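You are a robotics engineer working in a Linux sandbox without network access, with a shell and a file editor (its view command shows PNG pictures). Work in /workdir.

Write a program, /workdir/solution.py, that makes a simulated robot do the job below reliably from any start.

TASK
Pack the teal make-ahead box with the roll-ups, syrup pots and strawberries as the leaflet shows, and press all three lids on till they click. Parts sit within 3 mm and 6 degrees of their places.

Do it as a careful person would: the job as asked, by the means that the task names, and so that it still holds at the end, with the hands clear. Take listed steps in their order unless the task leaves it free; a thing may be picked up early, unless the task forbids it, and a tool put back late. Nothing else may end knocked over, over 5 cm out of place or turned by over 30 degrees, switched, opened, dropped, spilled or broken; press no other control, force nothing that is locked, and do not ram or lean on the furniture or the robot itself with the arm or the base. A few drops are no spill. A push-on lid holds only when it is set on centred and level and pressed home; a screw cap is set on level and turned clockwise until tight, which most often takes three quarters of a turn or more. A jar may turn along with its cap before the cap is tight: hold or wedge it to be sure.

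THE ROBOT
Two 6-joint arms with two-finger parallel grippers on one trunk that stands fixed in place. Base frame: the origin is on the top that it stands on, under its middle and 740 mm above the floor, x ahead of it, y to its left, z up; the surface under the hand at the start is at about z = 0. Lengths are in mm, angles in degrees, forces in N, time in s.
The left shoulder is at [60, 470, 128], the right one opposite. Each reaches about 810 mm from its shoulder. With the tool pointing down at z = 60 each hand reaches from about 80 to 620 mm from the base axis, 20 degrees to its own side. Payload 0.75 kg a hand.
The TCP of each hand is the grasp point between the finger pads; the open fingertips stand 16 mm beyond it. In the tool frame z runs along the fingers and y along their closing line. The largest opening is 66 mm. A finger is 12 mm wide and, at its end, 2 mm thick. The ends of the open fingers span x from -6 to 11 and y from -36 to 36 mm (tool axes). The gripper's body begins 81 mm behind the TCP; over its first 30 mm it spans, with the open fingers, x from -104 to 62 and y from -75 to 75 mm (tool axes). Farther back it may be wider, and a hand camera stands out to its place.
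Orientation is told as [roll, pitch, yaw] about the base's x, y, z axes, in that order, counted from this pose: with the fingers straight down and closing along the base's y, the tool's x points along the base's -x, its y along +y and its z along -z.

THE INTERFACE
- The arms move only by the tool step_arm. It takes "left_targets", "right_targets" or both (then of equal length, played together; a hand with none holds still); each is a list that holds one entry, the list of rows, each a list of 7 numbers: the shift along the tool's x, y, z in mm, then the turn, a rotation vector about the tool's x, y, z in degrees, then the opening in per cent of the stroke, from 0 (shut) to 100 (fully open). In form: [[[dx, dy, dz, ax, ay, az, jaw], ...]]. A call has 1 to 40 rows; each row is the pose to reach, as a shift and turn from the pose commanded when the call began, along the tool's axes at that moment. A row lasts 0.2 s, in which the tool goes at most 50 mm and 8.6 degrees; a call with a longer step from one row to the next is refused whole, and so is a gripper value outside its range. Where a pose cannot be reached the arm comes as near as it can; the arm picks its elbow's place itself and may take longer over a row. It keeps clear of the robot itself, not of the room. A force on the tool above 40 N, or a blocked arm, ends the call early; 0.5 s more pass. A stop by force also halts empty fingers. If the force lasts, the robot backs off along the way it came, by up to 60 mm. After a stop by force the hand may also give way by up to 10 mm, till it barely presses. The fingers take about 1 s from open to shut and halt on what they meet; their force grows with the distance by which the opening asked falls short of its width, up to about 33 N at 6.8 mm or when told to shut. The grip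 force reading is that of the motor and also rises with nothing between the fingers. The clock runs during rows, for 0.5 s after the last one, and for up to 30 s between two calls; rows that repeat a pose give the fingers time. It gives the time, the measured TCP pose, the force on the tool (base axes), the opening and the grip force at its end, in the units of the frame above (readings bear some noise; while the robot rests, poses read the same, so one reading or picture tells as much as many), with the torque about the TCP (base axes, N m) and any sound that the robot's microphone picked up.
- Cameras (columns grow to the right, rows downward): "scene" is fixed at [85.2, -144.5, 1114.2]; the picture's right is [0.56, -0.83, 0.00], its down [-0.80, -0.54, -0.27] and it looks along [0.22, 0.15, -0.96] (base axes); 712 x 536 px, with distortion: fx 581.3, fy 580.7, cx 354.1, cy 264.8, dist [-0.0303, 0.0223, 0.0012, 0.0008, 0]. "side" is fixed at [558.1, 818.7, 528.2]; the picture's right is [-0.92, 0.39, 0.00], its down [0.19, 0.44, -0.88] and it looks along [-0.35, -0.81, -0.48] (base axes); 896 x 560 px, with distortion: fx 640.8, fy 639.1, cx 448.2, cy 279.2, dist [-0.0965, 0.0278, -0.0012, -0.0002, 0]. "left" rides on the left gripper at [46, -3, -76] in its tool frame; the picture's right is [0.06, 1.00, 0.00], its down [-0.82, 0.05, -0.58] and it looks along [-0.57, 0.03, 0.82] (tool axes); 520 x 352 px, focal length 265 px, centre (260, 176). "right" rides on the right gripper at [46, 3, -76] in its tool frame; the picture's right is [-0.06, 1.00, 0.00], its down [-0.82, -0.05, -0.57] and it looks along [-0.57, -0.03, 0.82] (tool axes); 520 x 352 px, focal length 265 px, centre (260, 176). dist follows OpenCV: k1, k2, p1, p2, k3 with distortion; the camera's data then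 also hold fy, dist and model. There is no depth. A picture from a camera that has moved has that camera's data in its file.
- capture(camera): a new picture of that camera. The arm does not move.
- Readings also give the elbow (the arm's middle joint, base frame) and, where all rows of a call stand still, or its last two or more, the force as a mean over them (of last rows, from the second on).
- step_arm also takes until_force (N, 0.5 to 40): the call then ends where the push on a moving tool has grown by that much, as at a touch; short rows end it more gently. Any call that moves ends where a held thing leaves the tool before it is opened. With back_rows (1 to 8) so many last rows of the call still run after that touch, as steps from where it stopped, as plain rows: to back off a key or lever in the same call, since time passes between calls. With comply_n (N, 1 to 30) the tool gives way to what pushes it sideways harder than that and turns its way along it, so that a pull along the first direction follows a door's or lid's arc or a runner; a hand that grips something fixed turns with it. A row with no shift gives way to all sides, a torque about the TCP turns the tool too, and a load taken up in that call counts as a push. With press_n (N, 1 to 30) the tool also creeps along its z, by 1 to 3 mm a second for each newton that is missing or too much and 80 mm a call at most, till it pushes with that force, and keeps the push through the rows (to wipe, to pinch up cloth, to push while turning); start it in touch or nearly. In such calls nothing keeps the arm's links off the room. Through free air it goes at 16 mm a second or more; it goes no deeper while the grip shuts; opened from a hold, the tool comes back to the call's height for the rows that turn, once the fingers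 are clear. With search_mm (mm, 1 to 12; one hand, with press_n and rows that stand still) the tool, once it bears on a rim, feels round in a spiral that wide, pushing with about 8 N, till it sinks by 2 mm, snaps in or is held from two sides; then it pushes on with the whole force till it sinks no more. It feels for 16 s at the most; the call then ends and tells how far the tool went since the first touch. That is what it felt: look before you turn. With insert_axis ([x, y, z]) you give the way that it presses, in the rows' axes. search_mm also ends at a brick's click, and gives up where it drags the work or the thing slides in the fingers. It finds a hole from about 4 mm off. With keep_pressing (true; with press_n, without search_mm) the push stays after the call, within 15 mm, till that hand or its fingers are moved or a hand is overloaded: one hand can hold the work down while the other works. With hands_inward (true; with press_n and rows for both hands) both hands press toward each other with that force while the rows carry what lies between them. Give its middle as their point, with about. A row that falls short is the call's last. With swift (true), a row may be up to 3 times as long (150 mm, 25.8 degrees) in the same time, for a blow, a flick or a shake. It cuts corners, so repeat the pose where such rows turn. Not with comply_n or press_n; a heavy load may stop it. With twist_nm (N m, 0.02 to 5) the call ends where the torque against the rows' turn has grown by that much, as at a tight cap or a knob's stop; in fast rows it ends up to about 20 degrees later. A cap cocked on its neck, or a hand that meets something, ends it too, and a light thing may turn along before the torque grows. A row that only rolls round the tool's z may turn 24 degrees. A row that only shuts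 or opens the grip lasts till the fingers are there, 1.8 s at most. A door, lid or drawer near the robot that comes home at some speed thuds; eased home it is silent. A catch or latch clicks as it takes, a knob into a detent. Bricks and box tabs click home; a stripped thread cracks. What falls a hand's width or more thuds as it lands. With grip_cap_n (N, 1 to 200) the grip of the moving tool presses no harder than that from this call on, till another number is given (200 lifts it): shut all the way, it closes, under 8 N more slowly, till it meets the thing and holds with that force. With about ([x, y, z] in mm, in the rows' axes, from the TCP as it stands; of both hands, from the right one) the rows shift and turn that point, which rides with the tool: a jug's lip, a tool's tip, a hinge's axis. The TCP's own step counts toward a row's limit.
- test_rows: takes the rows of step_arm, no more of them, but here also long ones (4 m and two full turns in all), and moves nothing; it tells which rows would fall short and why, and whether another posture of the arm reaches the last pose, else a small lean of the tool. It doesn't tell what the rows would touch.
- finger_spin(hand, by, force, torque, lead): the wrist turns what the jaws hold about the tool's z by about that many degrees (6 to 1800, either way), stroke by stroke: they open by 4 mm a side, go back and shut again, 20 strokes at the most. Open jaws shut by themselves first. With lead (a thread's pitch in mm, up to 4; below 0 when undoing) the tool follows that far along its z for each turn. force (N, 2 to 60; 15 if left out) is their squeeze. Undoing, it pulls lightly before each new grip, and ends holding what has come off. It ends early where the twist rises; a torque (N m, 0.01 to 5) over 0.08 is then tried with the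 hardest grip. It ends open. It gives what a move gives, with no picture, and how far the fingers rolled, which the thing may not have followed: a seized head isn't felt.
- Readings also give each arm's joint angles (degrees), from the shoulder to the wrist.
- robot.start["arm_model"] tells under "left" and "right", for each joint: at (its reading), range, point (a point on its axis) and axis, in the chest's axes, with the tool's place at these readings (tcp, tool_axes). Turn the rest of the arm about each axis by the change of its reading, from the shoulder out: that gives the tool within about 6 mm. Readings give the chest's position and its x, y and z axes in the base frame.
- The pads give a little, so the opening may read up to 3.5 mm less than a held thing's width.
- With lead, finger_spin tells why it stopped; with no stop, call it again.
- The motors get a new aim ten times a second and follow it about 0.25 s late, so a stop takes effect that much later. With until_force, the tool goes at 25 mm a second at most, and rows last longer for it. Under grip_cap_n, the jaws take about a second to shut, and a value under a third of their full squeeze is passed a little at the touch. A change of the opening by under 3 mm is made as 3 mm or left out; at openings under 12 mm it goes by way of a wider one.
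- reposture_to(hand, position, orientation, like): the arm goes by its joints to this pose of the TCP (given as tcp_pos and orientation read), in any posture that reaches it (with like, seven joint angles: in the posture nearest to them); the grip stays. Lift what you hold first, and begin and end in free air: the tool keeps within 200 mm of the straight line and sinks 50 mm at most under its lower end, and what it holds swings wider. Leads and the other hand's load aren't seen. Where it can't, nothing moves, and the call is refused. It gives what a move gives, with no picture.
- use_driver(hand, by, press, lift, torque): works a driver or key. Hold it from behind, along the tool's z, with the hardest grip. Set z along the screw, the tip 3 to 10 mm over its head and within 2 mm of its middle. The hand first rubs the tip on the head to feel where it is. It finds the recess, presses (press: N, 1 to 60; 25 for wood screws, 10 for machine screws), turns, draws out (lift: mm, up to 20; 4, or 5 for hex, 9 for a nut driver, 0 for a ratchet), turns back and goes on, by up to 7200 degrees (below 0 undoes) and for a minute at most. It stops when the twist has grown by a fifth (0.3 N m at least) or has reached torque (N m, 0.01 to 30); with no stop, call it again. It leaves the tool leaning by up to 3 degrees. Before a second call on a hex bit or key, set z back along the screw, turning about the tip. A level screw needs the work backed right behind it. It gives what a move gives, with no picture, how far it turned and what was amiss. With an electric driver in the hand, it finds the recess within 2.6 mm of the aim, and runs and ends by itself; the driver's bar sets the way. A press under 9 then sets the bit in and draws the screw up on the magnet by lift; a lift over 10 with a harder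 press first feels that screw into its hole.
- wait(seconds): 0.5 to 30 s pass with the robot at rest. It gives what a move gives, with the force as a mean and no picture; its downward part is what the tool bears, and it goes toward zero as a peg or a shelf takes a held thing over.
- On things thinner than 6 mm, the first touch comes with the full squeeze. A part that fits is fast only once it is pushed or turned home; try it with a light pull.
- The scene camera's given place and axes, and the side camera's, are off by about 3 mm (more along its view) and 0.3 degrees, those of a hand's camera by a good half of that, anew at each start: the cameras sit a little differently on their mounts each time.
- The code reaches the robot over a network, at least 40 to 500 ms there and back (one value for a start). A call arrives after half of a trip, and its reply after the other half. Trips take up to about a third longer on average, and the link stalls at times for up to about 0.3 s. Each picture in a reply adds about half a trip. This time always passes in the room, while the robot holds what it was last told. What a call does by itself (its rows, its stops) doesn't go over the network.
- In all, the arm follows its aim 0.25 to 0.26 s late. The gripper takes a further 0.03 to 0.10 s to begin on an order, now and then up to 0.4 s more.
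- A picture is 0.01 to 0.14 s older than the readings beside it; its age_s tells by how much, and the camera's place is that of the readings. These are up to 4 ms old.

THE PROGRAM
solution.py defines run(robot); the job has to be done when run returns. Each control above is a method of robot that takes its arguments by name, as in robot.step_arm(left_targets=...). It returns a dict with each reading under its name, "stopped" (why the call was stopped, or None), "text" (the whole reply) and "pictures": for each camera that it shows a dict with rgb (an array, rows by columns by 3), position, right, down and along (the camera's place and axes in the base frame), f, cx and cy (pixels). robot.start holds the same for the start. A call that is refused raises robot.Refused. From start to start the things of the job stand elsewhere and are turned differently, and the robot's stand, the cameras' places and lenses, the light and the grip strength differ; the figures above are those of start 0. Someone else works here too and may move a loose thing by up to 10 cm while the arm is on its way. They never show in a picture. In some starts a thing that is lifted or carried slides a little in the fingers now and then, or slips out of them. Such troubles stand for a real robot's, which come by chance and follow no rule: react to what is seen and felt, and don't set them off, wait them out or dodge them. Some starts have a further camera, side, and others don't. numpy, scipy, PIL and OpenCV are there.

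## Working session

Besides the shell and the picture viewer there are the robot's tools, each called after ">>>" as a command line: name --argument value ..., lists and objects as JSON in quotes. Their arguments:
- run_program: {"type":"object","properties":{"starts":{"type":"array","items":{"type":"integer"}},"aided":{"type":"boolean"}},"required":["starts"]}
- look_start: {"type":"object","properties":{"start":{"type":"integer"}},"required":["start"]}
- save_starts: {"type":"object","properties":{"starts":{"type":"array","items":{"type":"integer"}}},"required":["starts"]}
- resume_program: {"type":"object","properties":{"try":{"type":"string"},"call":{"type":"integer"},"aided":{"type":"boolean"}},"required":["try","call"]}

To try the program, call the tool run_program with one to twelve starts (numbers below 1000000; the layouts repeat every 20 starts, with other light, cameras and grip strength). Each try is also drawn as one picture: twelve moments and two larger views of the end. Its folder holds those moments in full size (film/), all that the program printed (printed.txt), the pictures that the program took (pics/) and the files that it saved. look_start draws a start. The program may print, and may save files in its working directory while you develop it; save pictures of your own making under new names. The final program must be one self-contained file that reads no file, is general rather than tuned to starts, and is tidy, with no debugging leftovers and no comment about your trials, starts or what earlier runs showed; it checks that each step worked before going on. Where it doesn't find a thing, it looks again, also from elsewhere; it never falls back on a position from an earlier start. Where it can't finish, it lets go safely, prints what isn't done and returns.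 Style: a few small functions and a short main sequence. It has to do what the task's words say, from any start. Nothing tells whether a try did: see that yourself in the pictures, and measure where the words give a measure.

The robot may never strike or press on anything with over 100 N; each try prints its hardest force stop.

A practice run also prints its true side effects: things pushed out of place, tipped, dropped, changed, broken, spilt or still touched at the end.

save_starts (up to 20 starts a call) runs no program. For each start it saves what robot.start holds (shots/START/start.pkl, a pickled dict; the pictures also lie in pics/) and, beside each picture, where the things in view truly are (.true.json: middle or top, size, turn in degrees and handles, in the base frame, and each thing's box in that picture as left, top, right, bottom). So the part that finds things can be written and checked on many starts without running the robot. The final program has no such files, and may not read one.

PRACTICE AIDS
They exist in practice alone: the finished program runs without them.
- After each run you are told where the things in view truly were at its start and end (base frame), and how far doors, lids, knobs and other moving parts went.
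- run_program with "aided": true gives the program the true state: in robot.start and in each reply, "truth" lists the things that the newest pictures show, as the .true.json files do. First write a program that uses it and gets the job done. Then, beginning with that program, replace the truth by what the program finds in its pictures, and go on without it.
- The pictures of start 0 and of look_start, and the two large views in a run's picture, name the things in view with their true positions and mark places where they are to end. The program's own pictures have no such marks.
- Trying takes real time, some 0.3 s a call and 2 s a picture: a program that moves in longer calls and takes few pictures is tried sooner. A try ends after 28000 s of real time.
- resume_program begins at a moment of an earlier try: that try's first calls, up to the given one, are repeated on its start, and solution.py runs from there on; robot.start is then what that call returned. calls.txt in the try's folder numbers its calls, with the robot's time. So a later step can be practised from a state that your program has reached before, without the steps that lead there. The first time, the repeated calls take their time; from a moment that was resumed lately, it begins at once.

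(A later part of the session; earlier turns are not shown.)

```bash
cd /workdir; cat dev/src/a_geometry.py dev/src/b_vision.py
```

```text
"""Packs the make-ahead box as its leaflet shows and presses the three lids on.

The scene camera finds the things; the hand cameras measure them by matching
outlines of known shapes. The same pictures calibrate the arms, whose motor
readings are some degrees off. Lengths are in mm, angles in degrees.
"""
from collections import namedtuple
from contextlib import suppress
from dataclasses import dataclass
from functools import cached_property, lru_cache
from itertools import islice, product

import cv2
import numpy as np
from numpy.linalg import inv, norm
from scipy import ndimage
from scipy.linalg import block_diag
from scipy.signal import fftconvolve
from scipy.spatial import ConvexHull
from scipy.spatial.transform import Rotation


# ---------------------------------------------------------------- geometry

def pose(place=(0, 0, 0), turn=(0, 0, 0)):
    """A 4 x 4 pose from a place and a rotation vector."""
    T = np.eye(4)
    T[:3, :3] = cv2.Rodrigues(np.radians(np.asarray(turn, float)))[0]
    T[:3, 3] = place
    return T


def level(x=0, y=0, z=0, yaw=0):
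    return pose((x, y, z), (0, 0, yaw))


def twist(T):
    """The place and the rotation vector of a pose, as six numbers."""
    return np.r_[T[:3, 3], Rotation.from_matrix(T[:3, :3]).as_rotvec(degrees=True)]


def nudged(T, step):
    return T @ pose(step[:3], step[3:])


DOWN = pose(turn=(0, 180, 0))


def raised(T, height):
    return level(z=height) @ T


def adjoint(T):
    """Turns small steps of the frame T into steps of the frame that T is told in."""
    R = T[:3, :3]
    return np.block([[R, np.radians(np.cross(T[:3, 3], R, axisb=0, axisc=0))], [0 * R, R]])


def heading(T):
    return np.degrees(np.arctan2(T[1, 0], T[0, 0]))


def upright(T, z=None):
    """The level pose with the same place and heading, or else at this height."""
    return level(T[0, 3], T[1, 3], T[2, 3] if z is None else z, heading(T))


def apart(A, B):
    """The distance between two poses, seen from above."""
    return norm(A[:2, 3] - B[:2, 3])


def wrap(angle, period=360):
    return (angle + period / 2) % period - period / 2


def carried(T, points):
    return np.asarray(points, float) @ T[:3, :3].T + T[:3, 3]


def variances(*spreads):
    return np.diag(np.square(np.array(spreads, float)))


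def block(xs, ys, zs):
    return np.array([(x, y, z) for x in xs for y in ys for z in zs], float)


def lathe(profile, sides=32):
    """The corners of a round solid from its (radius, height) profile."""
    a = np.arange(sides) * 2 * np.pi / sides
    return np.vstack([np.c_[r * np.cos(a), r * np.sin(a), np.full(sides, z)] for r, z in profile])


def rounded(x, y, radius, profile, steps=3):
    """Copies of an (outset, height) profile round a rectangle with round corners."""
    out, z = np.array(profile, float).T
    loop = []
    for k, (sx, sy) in enumerate([(1, 1), (-1, 1), (-1, -1), (1, -1)]):
        for a in (k + np.linspace(0, 1, steps + 1)) * np.pi / 2:
            loop.append(np.c_[sx * (x - radius) + (radius + out) * np.cos(a),
                              sy * (y - radius) + (radius + out) * np.sin(a), z])
    return loop


def wall(loop):
    """The convex pieces between neighbouring profiles of a closed loop."""
    return [np.r_[a, b] for a, b in zip(loop, loop[1:] + loop[:1]) if norm(a - b) > 1e-6]


class Shape:
    """A union of convex solids, with sample points along its edges."""

    def __init__(self, solids, spacing=3.0):
        hulls = [ConvexHull(points) for points in solids]
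        self.corners = [h.points[h.vertices] for h in hulls]
        self.planes = [np.unique(h.equations.round(5), axis=0) for h in hulls]
        every = np.vstack(self.corners)
        self.bounds = block(*zip(every.min(0), every.max(0)))
        samples = []
        for k, hull in enumerate(hulls):
            rows = self._edge_samples(hull, spacing)
            for planes in self.planes[:k] + self.planes[k + 1:]:
                rows = rows[(rows[:, :3] @ planes[:, :3].T + planes[:, 3]).max(1) > 0.02]
            samples.append(rows)
        samples = np.vstack(samples)
        self.points, self.along, self.face_a, self.face_b = np.split(samples[:, :12], 4, axis=1)
        self.length, self.broad_a, self.broad_b = samples[:, 12], samples[:, 13] > 20, samples[:, 14] > 20
        self.sharp = (self.face_a * self.face_b).sum(1) < 0.6

    @staticmethod
    def _edge_samples(hull, spacing):
        rows, normals = [], hull.equations[:, :3]
        for i, triangle in enumerate(hull.simplices):
            for corner, j in enumerate(hull.neighbors[i]):
                if j > i and normals[i] @ normals[j] < 0.9999:
                    a, b = hull.points[np.delete(triangle, corner)]
                    size = norm(b - a)
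                    n = max(1, round(size / spacing))
                    breadths = norm(np.cross(hull.points[hull.simplices[[i, j]]] - a, b - a), axis=2).max(1) / size
                    rows += [[*(a + (b - a) * (m + 0.5) / n), *(b - a) / size,
                              *normals[i], *normals[j], size / n, *breadths] for m in range(n)]
        return np.array(rows)

    @staticmethod
    def _near(seen, rays, grow):
        """Which rays pass through the rectangle round these points of a camera's frame."""
        if seen[:, 2].min() < 5:
            return np.full(len(rays), seen[:, 2].max() > 5)
        flat, margin = seen[:, :2] / seen[:, 2:], (2 * abs(grow) + 0.1) / seen[:, 2].min()
        return ((rays[:, :2] > flat.min(0) - margin) & (rays[:, :2] < flat.max(0) + margin)).all(1)

    def depth(self, T, rays, grow=0.0):
        """How deep the rays (x, y, 1) of a camera go before they meet the shape at T."""
        depth, back = np.full(len(rays), np.inf), inv(T)
        if not self._near(carried(T, self.bounds), rays, grow).any():
            return depth
        origin, ways = back[:3, 3], rays @ back[:3, :3].T
        for corners, planes in zip(self.corners, self.planes):
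            near = self._near(carried(T, corners), rays, grow)
            if near.any():
                slope = ways[near] @ planes[:, :3].T + 1e-12
                t = -(planes[:, :3] @ origin + planes[:, 3] - grow) / slope
                enter, leave = np.where(slope < 0, t, 0).max(1), np.where(slope > 0, t, np.inf).min(1)
                depth[near] = np.minimum(depth[near], np.where(enter < leave, enter, np.inf))
        return depth

    def gap(self, points):
        """About how far the nearest of these points is from the shape, up to 15; negative inside."""
        low, high = self.bounds[0] - 15, self.bounds[-1] + 15
        points = points[((points > low) & (points < high)).all(1)]
        return min((points @ planes[:, :3].T + planes[:, 3]).max(1).min(initial=15) for planes in self.planes)


# ---------------------------------------------------------------- pictures

GRAZE = 0.3
WOOD = np.array([190, 152, 110])
WOOD_RANGE = ((18, 46), (0.25, 0.58), (60, 252))
SHINE_RANGE = ((-99, 999), (-1, 0.28), (150, 999))
GLARE_RANGE = ((-99, 999), (-1, 2), (220, 999))


def in_range(image, bounds):
    """From 0 to 1: whether colours lie within soft bounds of hue, saturation and value."""
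    hsv = cv2.cvtColor(image.astype(np.float32), cv2.COLOR_RGB2HSV)
    hsv[..., 0] = (hsv[..., 0] + 60) % 360 - 60
    low, high = np.array(bounds, float).T
    return np.clip(np.minimum(hsv - low, high - hsv) / (4, 0.12, 50) + 0.5, 0, 1).prod(-1)


def latitude(light):
    """The grey levels that a contrast makes at this brightness, of which the cameras leave few in highlights."""
    return np.minimum(light + 40, 2 * (280 - light))


class View:
    """A picture without distortion."""

    def __init__(self, picture):
        rgb = picture["rgb"]
        self.focal = picture["f"]
        self.centre = np.array([picture["cx"], picture["cy"]]) - 0.5
        if picture.get("dist") is not None:
            u, v = self.centre
            given = np.array([[self.focal, 0, u], [0, picture["fy"], v], [0, 0, 1]])
            ideal = np.array([[self.focal, 0, u], [0, self.focal, v], [0, 0, 1]])
            rgb = cv2.undistort(rgb, given, np.array(picture["dist"], float), None, ideal)
        self.image = cv2.GaussianBlur(rgb.astype(np.float32), (0, 0), 0.6)
        self.size = np.array(rgb.shape[1::-1])
        turn = Rotation.from_matrix(np.c_[picture["right"], picture["down"], picture["along"]])
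        self.told_pose = pose(picture["position"], turn.as_rotvec(degrees=True))

    def pixels(self, points):
        return points[..., :2] / points[..., 2:] * self.focal + self.centre

    def rays(self, pixels):
        return np.c_[(pixels - self.centre) / self.focal, np.ones(len(pixels))]

    def holds(self, pixels):
        return ((pixels > 3) & (pixels < self.size - 4)).all(-1)

    def colours(self, pixels):
        return cv2.remap(self.image, pixels.astype(np.float32), None, cv2.INTER_LINEAR,
                         borderMode=cv2.BORDER_REPLICATE)

    @cached_property
    def balance(self):
        """The gains that undo light and colour cast, with the table top as a white card."""
        wood = in_range(self.image, WOOD_RANGE) > 0.5
        return WOOD / np.median(self.image[wood], axis=0) if wood.mean() > 0.03 else 1


class Outline:
    """The edges of a shape that a view shows, given the shape's pose T in the camera."""

    def __init__(self, view, shape, T, covers=()):
        points, turn = carried(T, shape.points), T[:3, :3]
        rays = points @ turn / norm(points, axis=1, keepdims=True)
        a, b = -(shape.face_a * rays).sum(1), -(shape.face_b * rays).sum(1)
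        drawn = np.where(shape.sharp, (a > 0) | (b > 0), a * b < 0)
        # A broad face at a grazing angle mirrors what lies beyond it, so its far edge does not show.
        mirror = (np.maximum(a, b) < GRAZE) & np.where(a > b, shape.broad_a, shape.broad_b)
        i = np.flatnonzero(drawn & ~mirror & (points[:, 2] > 20))
        i = i[view.holds(view.pixels(points[i]))]
        for cover, place, grow in [*covers, (shape, T, -0.1)]:
            i = i[cover.depth(place, points[i] / points[i, 2:], grow) > points[i, 2] - 0.3]
        points, self.index = points[i], i
        self.pixels, self.play = view.pixels(points), 0.3 * view.focal / points[:, 2]
        step = view.pixels(points + 0.1 * shape.along[i] @ turn.T) - self.pixels + 1e-9
        self.tangent = step / norm(step, axis=1, keepdims=True)
        self.normal = self.tangent @ [[0, 1], [-1, 0]]
        inside = [np.isfinite(shape.depth(T, view.rays(self.pixels + s * self.normal))) for s in (0.6, -0.6)]
        self.normal[inside[0]] *= -1
        self.outer = inside[0] != inside[1]
        self.weight = np.minimum(10 * norm(step, axis=1) * shape.length[i], 6) * np.where(self.outer, 1, 0.3)
        pull = np.c_[self.normal, -(self.normal * points[:, :2]).sum(1) / points[:, 2]]
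        pull = pull * view.focal / points[:, 2:] @ turn
        self.slopes = np.c_[pull, np.radians(np.cross(shape.points[i], pull))]

    def evidence(self, view, tints, reach):
        """Where edges cross each sample's normal, and how much each looks like the shape's."""
        steps = np.arange(-2 * reach - 6, 2 * reach + 7) / 2
        line = self.pixels[:, None] + steps[:, None] * self.normal[:, None]
        strips = [view.colours(line + s * self.tangent[:, None]) for s in (-1, 0, 1)]
        colour = sum(strips) / 3
        scale = latitude(ndimage.uniform_filter1d(colour.mean(2), 9, axis=1))
        change = norm(np.roll(colour, -1, 1) - np.roll(colour, 1, 1), axis=2) / scale
        sideways = norm(strips[2] - strips[0], axis=2) / scale / 2
        before, after = np.roll(change, 1, 1), np.roll(change, -1, 1)
        peak = (change > before) & (change >= after) & (abs(steps) <= reach)
        offset = steps + peak * 0.25 * (before - after) / np.minimum(before - 2 * change + after, -1e-6)
        hues = np.array([tint(colour) for tint in tints])
        drop = np.clip((np.roll(hues, 4, 2) - np.roll(hues, -4, 2)).max(0), -0.2, 0.8)
        likeness = np.where(self.outer[:, None], 0.2 + drop, 0.6)
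        return offset, peak * likeness * change ** 2 / (change ** 2 + 4 * sideways ** 2 + 0.04 ** 2)


def best_guess(outline, strength, doubt, reach):
    """The step of pose, among those that the doubt allows, that lays most samples on edges."""
    random = np.random.default_rng(0)
    rows, middle = np.arange(len(strength))[:, None], strength.shape[1] // 2
    mean, spread, firmness = np.zeros(6), doubt, inv(doubt)
    for blur in np.geomspace(max(reach / 5, 1.5), 0.8, 6):
        field = np.minimum(ndimage.gaussian_filter1d(strength, 2 * blur, axis=1) * 5 * blur, 1)
        guesses = random.multivariate_normal(mean, spread, 600, check_valid="ignore")
        columns = np.clip(np.rint(2 * outline.slopes @ guesses.T).astype(int) + middle, 0, 2 * middle)
        score = 0.1 * outline.weight @ field[rows, columns] - 0.5 * (guesses @ firmness * guesses).sum(1)
        best = guesses[np.argsort(score)[-30:]]
        mean, spread = best[-8:].mean(0), 1.5 * np.cov(best.T)
    return mean


Fit = namedtuple("Fit", "pose information pull share score length surprise")


def match(view, shape, tints, T, doubt, covers=()):
    """Lays a shape on its edges, starting from T with the covariance doubt.

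    Gives the pose, the information and the pull that the edges have on it, and how much
    they confirm of the silhouette (share) and of the whole length of edges in view (score);
    None if little is in view.
    """
    expected, firmness = T, inv(doubt)
    for stage in range(4):
        outline = Outline(view, shape, T, covers)
        if outline.weight.sum() < 25:
            return None
        J = outline.slopes
        if stage == 0:
            reach = int(np.clip(3 * np.sqrt(np.percentile((J @ doubt * J).sum(1), 80)), 3, 60))
            T = nudged(T, best_guess(outline, outline.evidence(view, tints, reach)[1], doubt, reach))
            continue
        offset, strength = outline.evidence(view, tints, 7)
        step, so_far = np.zeros(6), twist(inv(expected) @ T)
        for blur in np.geomspace(2.5 / stage, 0.6, 6):
            miss, width = offset - (J @ step)[:, None], np.hypot(blur, outline.play)
            vote = strength * np.exp(-0.5 * (miss / width[:, None]) ** 2)
            total = vote.sum(1)
            weight = outline.weight * total / (total + 0.15) / (15 * width ** 2)
            information = J.T @ (J * weight[:, None])
            pull = J.T @ (weight * (vote * miss).sum(1) / (total + 1e-9))
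            step += np.linalg.solve(information + firmness, pull - firmness @ (so_far + step))
        T = nudged(T, step)
    confirmed = np.minimum(total / np.where(outline.outer, 0.6, 0.45), 1)
    share, score = (np.average(confirmed, weights=outline.weight * k + 1e-6) for k in (outline.outer, 1))
    shift = twist(inv(expected) @ T)
    return Fit(T, information, firmness @ shift, share, score, outline.weight.sum(), shift @ firmness @ shift)


def dullness(view, shape, T):
    """How much of the top edge of a plate at T fails to shine white."""
    half, _, top = shape.bounds[-1]
    pixels = view.pixels(carried(T, block(np.linspace(6 - half, half - 6, 25), (-1.5, 0, 1.5), [top])))
    shine = in_range(view.colours(pixels.reshape(25, 3, 2)) * view.balance, SHINE_RANGE).max(1)
    return 1 - np.average(shine, weights=view.holds(pixels[1::3]) + 1e-6)


CELL = 2.5
TABLE = np.stack(np.meshgrid(np.arange(-40, 600, CELL), np.arange(-620, 660, CELL), indexing="ij"), -1)
OPEN_TABLE = (TABLE[..., 0] < 540) & (norm(TABLE, axis=2) > 130)


def footprint(solids, yaw):
    """A pattern that is positive under the solids and negative round them."""
    corners = [carried(level(yaw=yaw), solid)[:, 1::-1] / CELL for solid in solids]
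    half = int(abs(np.vstack(corners)).max()) + 7

    def filled(groups):
        mask = np.zeros((2 * half + 1, 2 * half + 1), np.uint8)
        for points in groups:
            cv2.fillConvexPoly(mask, cv2.convexHull(np.rint((points + half) * 8).astype(np.int32)), 1, shift=3)
        return mask

    inside, distance = filled(corners), ndimage.distance_transform_edt(1 - filled([np.vstack(corners)]))
    round_it = (distance > 1) & (distance < 5)
    return (inside / inside.sum() - round_it / round_it.sum()).astype(np.float32)


def roundness(plan, radius):
    """Up to 1: how much of a circle round each cell the edges of a picture follow."""
    slopes = cv2.Sobel(plan, -1, 1, 0) + 1j * cv2.Sobel(plan, -1, 0, 1)
    edges = (slopes ** 2).sum(-1)
    edges /= abs(edges) + (0.5 * plan.mean(-1) + 20) ** 2
    steps = np.arange(-12, 13) * CELL
    ways = steps + 1j * steps[:, None]
    ring = np.exp(-((abs(ways) - radius) / CELL) ** 2 - 2j * np.angle(ways))
    return fftconvolve(edges, ring / abs(ring).sum(), "same").real


def likely_places(view, camera, kind):
    """Where a kind of thing stands out in its colour or by its round rim: (x, y, yaw), the likeliest first."""
    solids = kind.solids[:kind.coloured]
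    corners = np.vstack(solids)
    likeness = np.max([in_range(view.image * view.balance, colour) for colour in kind.colours], axis=0)
    likeness = np.maximum(likeness, 0.3 * in_range(view.image, GLARE_RANGE))    # sunlight washes colours out
    layers, plans = np.dstack([kind.tints[0](view.image), likeness]).astype(np.float32), []
    for z in [kind.top] if kind.rim else np.linspace(corners[:, 2].min(), corners[:, 2].max(), 5)[2:]:
        seen = carried(inv(camera), np.dstack([TABLE, np.full(TABLE.shape[:2], z + 3 - kind.bottom)]))
        pixels = view.pixels(np.maximum(seen, (-np.inf, -np.inf, 1))).astype(np.float32)
        plans.append(cv2.remap(layers, pixels, None, cv2.INTER_LINEAR, borderMode=cv2.BORDER_REPLICATE))
    plan = np.mean(plans, axis=0)
    yaws = [0] if len(kind.turns) > 2 else np.arange(0, 180, np.degrees(5 / abs(corners[:, :2]).max()))
    patterns = [footprint(solids, yaw) for yaw in yaws]
    coloured = plan[..., 1] * (view.holds(pixels) & OPEN_TABLE)
    scores = np.array([cv2.filter2D(coloured, -1, pattern.clip(0)) for pattern in patterns])
    if kind.rim:
        scores = (roundness(view.colours(pixels), kind.rim) - 0.4) * np.clip(2.5 * scores, 0, 1)
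    else:
        scores *= [cv2.filter2D(plan.sum(-1), -1, pattern) for pattern in patterns]
    best, room = scores.max(0), max(13, int(np.ptp(corners[:, :2], axis=0).min() / CELL))
    peaks = np.argwhere((best == ndimage.maximum_filter(best, room)) & (best > 0.04))
    peaks = sorted(map(tuple, peaks), key=lambda cell: -best[cell])
    return [(*TABLE[i, j], yaws[scores[:, i, j].argmax()]) for i, j in peaks]
```

```bash
cd /workdir; cat dev/src/c_parts.py dev/src/d_belief.py
```

```text
# ---------------------------------------------------------------- the parts
# A part's origin is the middle of its underside, a roll-up's is on its axis.
# The box's x points to its pot end.

SIGNS = (-1, 1)
TRAY_FLOOR = 4.3
CRADLES = (64.15, -64.15, 26.1, -26.1)    # where the roll-ups lie across the rack


def box_solids():
    solids = wall(rounded(114.8, 93, 6.8, [(-3.2, 0), (0, 3.2), (0, 55.2), (-0.8, 56), (-2.2, 56),
                                           (-3, 55.2), (-3, 0.5)]))
    ring = wall(rounded(21.65, 21.65, 21.65, [(0, 1), (0, 10.9), (-2.15, 10.9), (-2.15, 1)], 4))
    for s in SIGNS:
        solids += [block((17, 58), (s * y - 1.43, s * y + 1.43), (1, 13)) for y in (20.55, 73.55)]
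        solids += [block((56.6, 59.4), (s * 19.4, s * 74.7), (1, 13.01))]
        solids += [block((8.1 + k * 2.6, 8.1 + k * 5.45), (s * 83.3, s * 91), (1, 42.5)) for k in SIGNS]
        solids += [block((106, 113), (s * 2.6, s * 5.45), (1, 42.5))]
        solids += [piece + (83.2, s * 47, 0) for piece in ring]
    return solids + [block((-112.3, 112.3), (-90.5, 90.5), (0.6, 3))]


def divider_solids(half, ribs):
    plate = np.r_[block((4.7 - half, half - 4.7), (-2, 2), [0]), block((-half, half), (-2, 2), (4.7, 46))]
    return [plate] + [block((s * 2.6, s * 5.5), (-6, 6), (0.2, 38.5)) for s in SIGNS if ribs]


def rack_solids():
    solids = [block((-54, 54), (-86, 86), (0, 3)), block((-29.8, 29.8), (-1.8, 1.8), (1, 40))]
    for s in SIGNS:
        for k in SIGNS:
            solids += [block((s * 50.9, s * 53.9), (k * 12, k * 79), (1, 12))]
            solids += [block((s * 31.2, s * 36.9), (k * y - 1.85, k * y + 1.85), (1, 15))
                       for y in (10.5, 41.65, 48.6, 79.7)]
    return solids


def roll_solids():
    profile = [(10.7, -47.6), (12.8, -44.8), (12.8, 44.8), (10.7, 47.6)]
    return [lathe(profile)[:, [2, 0, 1]]]


def pot_solids():
    collar = rounded(21.4, 21.4, 21.4, [(0, 26.5), (0, 33), (-1.9, 33), (-1.9, 26.5)], 6)
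    return [lathe([(18.3, 0), (19.4, 26.6)])] + wall(collar)


def berry_solids():
    profile = [(7.4, -18.5), (11.1, -17.5), (15.1, -12), (16.6, -5), (15.4, 2), (13.2, 9), (9.7, 16),
               (5.6, 22), (1.5, 23.6)]
    lying = level(-0.95, -0.3, 14.2, -9.3) @ pose(turn=(0, 24.2, 0))
    return [carried(lying, lathe(profile, 24)[:, [2, 0, 1]])]


def handle_solids():
    return [np.vstack(rounded(34.8, 7.8, 2, [(0, 12), (0, 25.3), (-1.7, 27)], 2))]


def tray_solids():
    rim = [(-1, 0), (0, 3), (0, 9.5), (-1, 10.5), (-2.5, 10.5), (-3.5, 9.5), (-4, 0.2)]
    return wall(rounded(160, 155, 14, rim)) + [np.vstack(rounded(158, 153, 12, [(0, 0.1), (0, TRAY_FLOOR)]))]


def both_fingers(finger, opening):
    return [(np.array(finger) + (0, opening / 2, 0)) * (1, s, 1) for s in SIGNS]


PAD = (3, 0, 16)          # the middle of the fingertips, in the tool's frame
FINGER_OUTLINE = [(8.75, 0, 16), (-1.5, 0, 16), (23.2, 36.7, -60), (-29.85, 7.9, -62)]
FINGER = np.r_[block((-1.5, 8.75), (0, 1.5), [16]), block((-18, 18), (1, 18.5), [-24]),
               block((-28, 29), (2.5, 26), [-48]), block((-22, 22), (3, 26), [-78])]
HAND = [block((-22, 22), (-75, 75), (-105, -78.5)), block((-35, 25), (-30, 30), (-240, -100)),
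        block((-104, -30), (-32, 32), (-150, -101))]
CAMERA = block((30, 70), (-24, 24), (-100, -62))
HAND_SKIN = Shape(HAND + [CAMERA], 25).points


@lru_cache
def hand_shape(opening):
    """The hand with the space between its fingers, in which nothing else may stand."""
    fingers = both_fingers(FINGER, opening)
    between = np.minimum(0.98 * np.vstack(fingers), (np.inf, np.inf, 8))
    return Shape([*fingers, between, *HAND, CAMERA], 5)


def contrast(more, less, gain):
    """A tint that tells how much the colour channels 'more' outweigh the channels 'less'."""
    def tint(colours):
        a, b = colours[..., more].mean(-1), colours[..., less].mean(-1)
        return gain * (a - b) / (a + b + 20)
    return tint


def teal(colours):
    return np.clip(contrast([1, 2], [0], 5)(colours), -0.1, 1)


def white(colours):
    return np.log(colours.min(-1) + 20)


def bright(colours):
    return 2 * white(colours)


def golden(colours):
    red, green, blue = np.moveaxis(colours, -1, 0)
    hue = (green - blue) / (abs(red - blue) + 3) + 0.3 * blue / (red + 5)
    return np.clip(np.minimum(WARM(colours), 7.5 * (hue - 0.45)), -0.3, 2)


def yellow(colours):
    red, green, blue = np.moveaxis(colours, -1, 0)
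    return np.clip(4 * np.minimum(2 * green - red - blue, red - blue) / latitude(green - 20), -0.1, 2.5)


def black(colours):
    return np.clip((110 - colours.max(-1)) / 50, 0, 1)


WARM, COOL, RED = contrast([0], [2], 2.5), contrast([2], [0], 4), contrast([0], [1], 2.5)
TEAL_RANGE = ((160, 200), (0.36, 2), (20, 999))
WHITE_RANGE = ((-99, 999), (-1, 0.36), (105, 999))
ROUND, HALVES = range(0, 360, 15), (0, 180)
SLANTS = list(product((0, -12, 12, -24, 24), (0, -12, 12)))


@dataclass(eq=False)
class Kind:
    """A kind of thing: how it looks, and how it is held."""

    name: str
    count: int
    solids: list
    tints: list               # functions of colour, one of which falls across its silhouette
    colours: list             # bounds of hue, saturation and value
    coloured: int = 1         # so many of the first solids show those colours
    rim: float = 0            # the radius of a round rim by which it is told sooner than by colour
    clear: tuple = ()         # further solids, which are milky and show no sure outline
    turns: tuple = HALVES     # the turns about z that leave it the same
    twins: tuple = (0,)       # the turns at which it looks much alike
    plate: bool = False       # it is a thin white plate, which any long bright edge resembles
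    holds: tuple = ()         # x, y, z where the fingers may close on it, and the yaw of their closing line from y
    past: float = 0           # how far the fingertips go past that point
    peek: float = 0           # how far back the open hand has to stay for its camera to see the near end
    width: float = 0          # between the fingers
    taper: float = 0          # how much narrower it is where they close across its x
    squeeze: float = 200      # N
    leans: tuple = ((0, 0),)  # how the tool may lean sideways and backward
    catches: tuple = ()       # further holds, good only for fishing it out of a corner
    soft: bool = False        # it flattens in the grip
    vague: float = 0          # the share by which its size may seem to differ
    swing: tuple = (0.3, 2.5, 0.3)  # how far it is apt to turn between the fingers, in the tool's axes
    axes: tuple = (0, 2)      # those of its axes whose direction can be seen

    def __post_init__(self):
        self.shape = Shape(self.solids)
        self.body = Shape([*self.solids, *self.clear]) if self.clear else self.shape
        self.bottom, self.top = self.body.bounds[[0, -1], 2]

    def doubt(self, shift, rise, tilt):
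        """A covariance of its pose, with a yaw that moves its ends about as far as the shift."""
        yaw = 0 if self.turns is ROUND else np.degrees(0.8 * shift / abs(self.shape.bounds[:, :2]).max())
        return variances(shift, shift, rise, tilt, tilt, yaw + 0.1)

    def grips(self, fishing):
        """The poses in which the tool can hold it, apart from those that its symmetry gives."""
        holds, leans = (self.catches, SLANTS) if fishing else (self.holds, self.leans)
        spins, tips = HALVES if len(self.turns) == 1 else [0], pose((-PAD[0], 0, self.past - PAD[2]))
        return [level(*hold) @ level(yaw=spin) @ pose(turn=(*lean, 0)) @ DOWN @ tips
                for hold, spin, lean in product(holds, spins, leans)]

    def girth(self, grip):
        """Its width between the fingers in this grip."""
        return self.width - self.taper * (1 - grip[0, 1] ** 2)

    def encloses(self, other, T):
        """Whether the middle of another kind of thing at T lies within its bounds."""
        middle, bounds = carried(T, other.shape.bounds.mean(0)), self.body.bounds
        return (abs(middle - bounds.mean(0)) < np.ptp(bounds, axis=0) / 2 + 2).all()

    def fills(self, opening):
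        """Whether fingers that have shut to this opening hold it."""
        return max(1.5, self.width - self.taper - 10.5) < opening < self.width + 3


TRAY = Kind("tray", 2, tray_solids(), [COOL], [((-99, 999), (-1, 0.35), (35, 999))], coloured=16, twins=(0, 90))
BOX = Kind("box", 1, box_solids(), [teal], [TEAL_RANGE], coloured=16, turns=(0,), twins=HALVES, vague=0.006,
           holds=[(-113.3, 0, 42, 90), (-14, 91.5, 42), (-14, -91.5, 42)], past=12, width=3, swing=(3, 3, 1))
LID = Kind("box lid", 1, handle_solids(), [teal], [TEAL_RANGE],
           clear=[block((-118.5, 118.5), (-96.5, 96.5), (0, 12))],
           holds=[(0, 0, 21)], past=4, width=15.6, leans=[(0, 0), (0, -14), (0, 14)])
RACK = Kind("rack", 1, rack_solids(), [WARM], [((17, 31), (0.5, 2), (90, 999))],
            holds=[(0, 0, 30)], past=10, width=3.6)
LONG = Kind("long divider", 1, divider_solids(88.5, True), [white], [WHITE_RANGE], plate=True,
            holds=[(0, 0, 32)], past=6, width=12, leans=[(0, 0), (0, -20), (0, 20)])
SHORT = Kind("short divider", 1, divider_solids(50, False), [white], [WHITE_RANGE], plate=True,
             holds=[(0, 0, 37)], past=10, width=4, leans=[(0, 0), (0, -20), (0, 20)])
ROLL = Kind("roll-up", 4, roll_solids(), [golden], [((27, 40), (0.56, 2), (40, 999))], axes=(0,),
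            holds=[(0, 0, 0), (-9, 0, 1.5), (9, 0, 1.5)], past=5, peek=13, width=25.6, squeeze=1.5, soft=True,
            vague=0.015, leans=[(lean, 0) for lean in (0, -11, 11, -17, 17)])
CAP = Kind("pot lid", 2, [lathe([(24.1, 0), (24.1, 10.5)])], [yellow], [((39, 62), (0.52, 2), (60, 999))],
           turns=ROUND, axes=(2,), holds=[(0, 0, 6)], past=3.5, width=48, squeeze=8,
           leans=[(0, 0), (0, 12), (0, 24)])
BERRY = Kind("strawberry", 2, berry_solids(), [RED], [((-15, 12), (0.5, 2), (30, 999))],
             turns=(0,), twins=range(0, 360, 30), axes=(0,),
             holds=[(0, 0, 11.2, 90)], past=6.5, width=43, taper=10, squeeze=5, swing=(1, 0, 1), vague=0.025,
             leans=list(product((0, -3.5, 3.5), (0, -10, 10))),
             catches=[(0, 0, 16, 90), *[(-4, 0, 17.5, yaw) for yaw in range(-60, 61, 20)]])
POT = Kind("syrup pot", 2, pot_solids(), [contrast([0], [1], 5), bright],
           [((8, 29), (0.25, 2), (40, 999)), WHITE_RANGE],     # glare may turn the syrup white
           rim=20, turns=ROUND, axes=(2,), holds=[(0, 0, 29.5)], past=7, width=42, squeeze=8,
           leans=[(0, 0), (0, -12)])
KINDS = [TRAY, BOX, LID, RACK, ROLL, CAP, BERRY, LONG, SHORT, POT]


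# ---------------------------------------------------------------- what is where

class Belief:
    """A Kalman filter over the poses of cameras and things and the errors of the arms."""

    def __init__(self):
        self.links, self.doubt = [], np.zeros((0, 0))

    def add(self, link, doubt):
        self.links.append(link)
        self.doubt = block_diag(self.doubt, doubt)
        return slice(len(self.doubt) - len(doubt), len(self.doubt))

    def between(self, camera, thing):
        """The thing's pose in the camera, its slopes in the filter's state, and its covariance."""
        place = thing.place()
        J = thing.slopes(place) - camera.slopes(place)
        T = inv(camera.place()) @ place
        shake = adjoint(inv(T)) @ variances(0.2, 0.2, 0.3, 0.05, 0.05, 0.05) @ adjoint(inv(T)).T
        misfit = variances(*[norm(T[:3, 3]) / 1200] * 3, 0.1, 0.1, 0.1)
        misfit[:3, :3] += np.outer(inv(T)[:3, 3], inv(T)[:3, 3]) * thing.vague ** 2
        return T, J, J @ self.doubt @ J.T + shake + misfit

    def update(self, camera, thing, fit):
        so_far = np.zeros(len(self.doubt))
        for _ in range(3):
            T, J, spread = self.between(camera, thing)
            gain = self.doubt @ J.T @ inv(np.eye(6) + fit.information @ spread)
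            total = gain @ (fit.information @ (twist(inv(T) @ fit.pose) + J @ so_far) + fit.pull)
            for link in self.links:
                link.correct((total - so_far)[link.span])
            so_far = total
        self.doubt -= gain @ fit.information @ J @ self.doubt
        self.doubt = (self.doubt + self.doubt.T) / 2


class Link:
    """A frame with an uncertain pose, fixed in the room or riding on a parent link."""

    def __init__(self, belief, T, doubt, parent=None, vague=0):
        self.belief, self.pose, self.parent, self.vague = belief, T, parent, vague
        self.span = belief.add(self, doubt)

    def place(self):
        return self.parent.place() @ self.pose if self.parent else self.pose

    def ancestors(self):
        return [self.parent, *self.parent.ancestors()] if self.parent else []

    def own_slopes(self):
        return np.eye(6)

    def slopes(self, frame):
        """How a frame that rides on this link moves with the filter's state."""
        J = self.parent.slopes(frame) if self.parent else np.zeros((6, len(self.belief.doubt)))
        J[:, self.span] = adjoint(inv(frame) @ self.place()) @ self.own_slopes()
        return J

    def correct(self, step):
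        self.pose = nudged(self.pose, step)

    def loosen(self, doubt):
        self.belief.doubt[self.span, self.span] += doubt

    def restart(self, T, doubt, parent=None):
        self.pose, self.parent = T, parent
        self.belief.doubt[self.span] = self.belief.doubt[:, self.span] = 0
        self.loosen(doubt)
```

```bash
cd /workdir; cat dev/src/e_arm.py
```

```text
# ---------------------------------------------------------------- the arms

SHOULDERS = {"left": (60, 470, 128), "right": (60, -470, 128)}
JOINTS = [((0, 0, 0), 2), ((0, 0, 0), 1), ((59.55, 0, 300), 1),
          ((0, 0, 200), 2), ((0, 0, 100), 1), ((0, 0, 104.8), 2)]
MASSES = [(0.8, (0, 0, 0)), (0.8, (20, 0, 210)), (0.32, (0, 0, 105)),
          (0.41, (0, 0, 50)), (0.12, (0, 0, 45)), (0.8, (10, 0, 0))]
SAG = np.array([0, 0.14, 0.13, 0.4, 0.4, 0])    # degrees for each N m
WRIST = 199.8             # from the wrist's middle to the TCP
REACH = 604               # from the shoulder to the wrist's middle
ELBOW = 33                # how far the elbow may swing out beyond the shoulder, where a wall may stand
STROKE = 66
ARM_DOUBT = variances(1.5, 1.5, 1.5, 3, 2, 2.5, 0.05, 0.08, 0.2, 2, 1.5, 1.8)


class Setback(Exception):
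    """A step went wrong and may be tried again."""


class Stuck(Exception):
    """The job cannot go on."""


def joint_frames(side, angles):
    """The frames of the six joints, and last that of the tool."""
    frames = [pose(SHOULDERS[side])]
    for angle, (offset, axis) in zip(angles, JOINTS):
        frames.append(frames[-1] @ pose(offset, np.eye(3)[axis] * angle))
    return frames[1:] + [frames[-1] @ pose((0, 0, 95))]


def wrist_of(side, tool):
    return tool[:3, 3] - WRIST * tool[:3, 2] - SHOULDERS[side]


def elbow_swing(wrist):
    """About how far the elbow swings outward when the wrist is at x + iy from the shoulder."""
    return (300 - abs(wrist)) * abs(wrist.imag) / abs(wrist)


def joint_angles(side, tool):
    wrist = wrist_of(side, tool)
    upper, fore, crank = np.hypot(59.55, 300), 300, np.arctan2(59.55, 300)
    bend = np.arccos(np.clip((wrist @ wrist - upper ** 2 - fore ** 2) / (2 * upper * fore), -1, 1))
    waist = np.arctan2(wrist[1], wrist[0])
    shoulder = (np.arctan2(norm(wrist[:2]), wrist[2]) - crank
                - np.arctan2(fore * np.sin(bend), upper + fore * np.cos(bend)))
    forearm = Rotation.from_euler("ZY", [waist, shoulder + bend + crank]).as_matrix()
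    hand = Rotation.from_matrix(forearm.T @ tool[:3, :3]).as_euler("ZYZ")
    return np.degrees([waist, shoulder, bend + crank, *hand])


def gravity_torques(frames):
    centres = np.array([carried(frame, centre) for frame, (_, centre) in zip(frames, MASSES)])
    weights = np.outer([mass for mass, _ in MASSES], (0, 0, -9.81e-3))
    return np.array([frames[j][:3, axis] @ np.cross(centres[j:] - frames[j][:3, 3], weights[j:]).sum(0)
                     for j, (_, axis) in enumerate(JOINTS)])


class Arm(Link):
    """An arm whose link is its tool's true pose.

    Its errors are six joint offsets, three joints' sag under gravity and its base's shift.
    It commands each joint ahead of its goal by what friction will hold back.
    """

    def __init__(self, robot, side, belief):
        self.robot, self.side = robot, side
        self.errors = np.r_[np.zeros(6), -0.06, -0.08, -0.2, np.zeros(3)]
        super().__init__(belief, None, ARM_DOUBT)
        self.read(robot.start)
        self.mount = inv(self.read_pose) @ View(robot.start["pictures"][side]).told_pose
        self.aim, self.jaw, self.clicked = self.read_pose, STROKE, False
        self.way = np.zeros(6)                      # how each joint turned last, from -1 to 1
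        self.friction = np.array([0.1, 0.25, 0.42, 0.16, 0.22, 0.18])
        self.lag_doubt = np.array([variances(1, s) for s in (0.04, 0.25, 0.15, 0.05, 0.06, 0.05)])

    def read(self, reply):
        turn = Rotation.from_euler("xyz", reply[self.side + "_orientation"], degrees=True)
        self.opening = reply[self.side + "_opening"]
        self.take_reading(pose(reply[self.side + "_tcp_pos"], turn.as_rotvec(degrees=True)) @ DOWN)

    def take_reading(self, tool):
        self.read_pose, self.angles = tool, joint_angles(self.side, tool)
        self.torques = gravity_torques(joint_frames(self.side, self.angles))
        self.correct(0)

    def bias(self, torques):
        return self.errors[:6] + np.r_[0, self.errors[6:9], 0, 0] * torques

    def correct(self, step):
        self.errors = self.errors + step
        self.frames = joint_frames(self.side, self.angles + self.bias(self.torques))
        self.pose = pose(self.errors[9:]) @ self.frames[-1]

    def own_slopes(self):
        back = inv(self.frames[-1])
        turns = np.array([adjoint(back @ frame)[:, 3 + axis]
                          for frame, (_, axis) in zip(self.frames, JOINTS)]).T
        return np.c_[turns, (turns * self.torques)[:, 1:4], adjoint(back)[:, :3]]

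    def readings_for(self, tool):
        """The joint readings at which the tool truly has this pose, and the torques there."""
        angles = joint_angles(self.side, pose(-self.errors[9:]) @ tool)
        torques = gravity_torques(joint_frames(self.side, angles))
        return angles - self.bias(torques), torques

    def strain(self, tool):
        """Grows as a pose comes nearer to the arm's limits, the trunk or a side wall; 1 is too near."""
        angles = self.readings_for(tool)[0]
        frames, shoulder = joint_frames(self.side, angles), SHOULDERS[self.side]
        knuckles = carried(frames[-1], block((-28, 28), (-58, 58), [-50]))
        limits = [(norm(wrist_of(self.side, tool)) - 400) / 200,
                  (170 - norm((knuckles - shoulder)[:, :2], axis=1).min()) / 66,
                  (105 - norm(carried(tool, HAND_SKIN)[:, :2], axis=1).min()) / 50,
                  (abs(frames[2][1, 3]) - abs(shoulder[1])) / ELBOW,
                  (abs(angles[0]) - 60) / 60, (angles[4] - 60) / 62, abs(angles[3]) / 150, abs(angles[5]) / 168]
        return norm(np.maximum(limits, 0), 12)

    def within_reach(self, tool):
        wrist = wrist_of(self.side, tool)
        return pose(wrist * min(0, REACH / norm(wrist) - 1)) @ tool

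    def lead(self, torques):
        return self.way * (self.friction + [0, 0.07 * abs(torques[1]), 0, 0, 0, 0]) - SAG * torques

    def learn_lag(self, travel):
        """After a free move: corrects the friction and what the robot is taken to aim at."""
        aimed = joint_angles(self.side, self.aim)
        for j, miss in enumerate(aimed - self.angles - self.lead(self.torques)):
            doubt, slopes = self.lag_doubt[j], np.array([1, self.way[j]])
            doubt[0, 0] += 0.12 ** 2 + (0.12 * min(travel / 200, 1)) ** 2 + 25 * (abs(miss) > 1.2)
            gain = doubt @ slopes / (slopes @ doubt @ slopes + 0.2 ** 2)
            doubt -= np.outer(gain, slopes @ doubt)
            aimed[j] -= gain[0] * miss
            self.friction[j] += gain[1] * miss
        self.aim = joint_frames(self.side, aimed)[-1]

    def route(self, goals, pace):
        """Tool poses through the goals, with the wrist swinging round the shoulder and rolling the way it can."""
        here, poses = self.pose, []
        for goal in goals:
            spin = wrap(heading(goal) - heading(here))
            a, b = joint_angles(self.side, here), joint_angles(self.side, goal)
            spin += 360 * np.round(((b[0] - b[5]) - (a[0] - a[5]) - spin) / 360)
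            lean = twist(inv(level(yaw=spin) @ here) @ goal)[3:]
            shift = goal[:3, 3] - here[:3, 3]
            first, last = (complex(*wrist_of(self.side, T)[:2]) for T in (here, goal))
            n = int(max(norm(shift) / pace, (abs(spin) + norm(lean)) / 6)) + 1
            for part in np.arange(1, n + 1) / n:
                between = level(yaw=spin * part) @ here @ pose(turn=lean * part)
                between[2, 3] = here[2, 3] + shift[2] * part
                wrist = first ** (1 - part) * last ** part
                while elbow_swing(wrist) > max(ELBOW, elbow_swing(first), elbow_swing(last)) + 1:
                    wrist *= 1.01
                between[:2, 3] += (wrist.real, wrist.imag) - wrist_of(self.side, between)[:2]
                poses.append(between)
            here = goal
        return poses

    def send(self, aims, **options):
        """Commands these poses one after the other, in as many calls as it takes."""
        steps, aims = [], [self.within_reach(aim) for aim in aims]
        for last, aim in zip([self.aim] + aims, aims):
            step = twist(inv(last) @ aim)
            n = int(max(norm(step[:3]) / 48, norm(step[3:]) / 8.3)) + 1
            steps += [nudged(last, step * k / n) for k in range(1, n + 1)]
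        for k in range(0, len(steps), 40):
            rows = [[*twist(inv(self.aim) @ aim).tolist(), 100 * self.jaw / STROKE] for aim in steps[k:k + 40]]
            try:
                reply = self.robot.step_arm(**{self.side + "_targets": [rows]}, **options)
            except self.robot.Refused as reason:
                raise Setback(reason) from reason
            self.read(reply)
            heard = str(reply.get("heard"))
            self.clicked = "pop" not in heard and (self.clicked or "snap" in heard or "click" in heard)
            self.aim = self.read_pose if reply["stopped"] else steps[k:k + 40][-1]
            if reply["stopped"]:
                self.lag_doubt[:, 0, 0] += 1
                raise Setback(reply["stopped"])

    def move(self, *goals, pace=30, touch=False, **options):
        """Takes the tool through these true poses; with touch, it may be held up on the way."""
        start, last, aims = self.pose, self.angles, []
        for tool in self.route(goals, pace):
            angles, torques = self.readings_for(tool)
            self.way, last = np.clip(self.way + (angles - last) / 0.1, -1, 1), angles
            aims.append(joint_frames(self.side, angles + self.lead(torques))[-1])
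        self.send(aims + aims[-1:], **options)
        travel = norm(twist(inv(start) @ self.pose) * (1, 1, 1, 2, 2, 2))
        self.loosen(variances(*[0.02] * 6, 0, 0, 0, 0.1, 0.1, 0.1) * travel / 100)
        if not touch:
            self.learn_lag(travel)

    def miss(self, goal):
        return self.pose[:3, 3] - goal[:3, 3]

    def steer(self, goal):
        """After a move in touch: makes up for a sideways miss in the moves to come."""
        self.aim = pose(0.7 * np.clip(self.miss(goal), -4, 4) * (1, 1, 0)) @ self.aim

    def settle(self, goal):
        """Creeps through free air to within a millimetre of a pose."""
        for _ in range(3):
            if norm(self.miss(goal) * (1, 1, 0.5)) > 1:
                self.move(goal, pace=3)

    def travel(self, goal, height=100, **options):
        """Goes to a pose, crossing the table no lower than this height."""
        z = max(height, min(self.pose[2, 3], goal[2, 3]))
        self.move(*[raised(T, z - T[2, 3]) for T in (self.pose, goal) if T[2, 3] < z - 3], goal, **options)
        if norm(self.miss(goal)) > 6:
            self.move(goal, **options)
        if norm(self.miss(goal)) > 10:
            raise Setback(f"the {self.side} hand falls short")

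    def draw_back(self, distance):
        """Backs out of a contact along the tool's axis, and finds out what the robot then aims at."""
        self.send([self.aim @ pose((0, 0, -distance * part / 6)) for part in (1, 2, 3, 4, 5, 6, 6)])
        self.way[1:3] = -1
        self.learn_lag(300)

    def set_jaw(self, jaw, **options):
        self.jaw = float(np.clip(jaw, 0, STROKE))
        self.send([self.aim] * 2, **options)

    def viewpoint(self, target, yaw, slant, distance):
        """The tool pose whose camera looks at a point along the heading yaw, slant off the plumb line."""
        camera = level(*target, yaw) @ pose(turn=(0, -slant, 0)) @ pose((0, 0, distance))
        return camera @ pose(turn=(0, 23, 0)) @ DOWN @ pose(-self.mount[:3, 3])

    def overview(self, target, swerve=0, slant=30, distance=320):
        """An easy viewpoint on a point, about this far round from the line from the shoulder, and off side walls."""
        x, y, _ = np.subtract(target, SHOULDERS[self.side])
        yaws = np.degrees(np.arctan2(y, x)) + swerve + np.array([0, -30, 30, -70, 70, -110, 110, -145, 145])
        tools = [self.viewpoint(target, yaw, tilt, distance) for tilt in (slant, max(slant, 50)) for yaw in yaws]
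        costs = [max(self.strain(tool), 0.8) + (abs(carried(tool, HAND_SKIN)[:, 1]).max() > 575) for tool in tools]
        return tools[np.argmin(costs + np.repeat((0, 0.25), len(yaws)))]

    def park(self):
        out = np.sign(SHOULDERS[self.side][1])
        self.travel(level(250, 490 * out, 250, -50 * out) @ DOWN)
```

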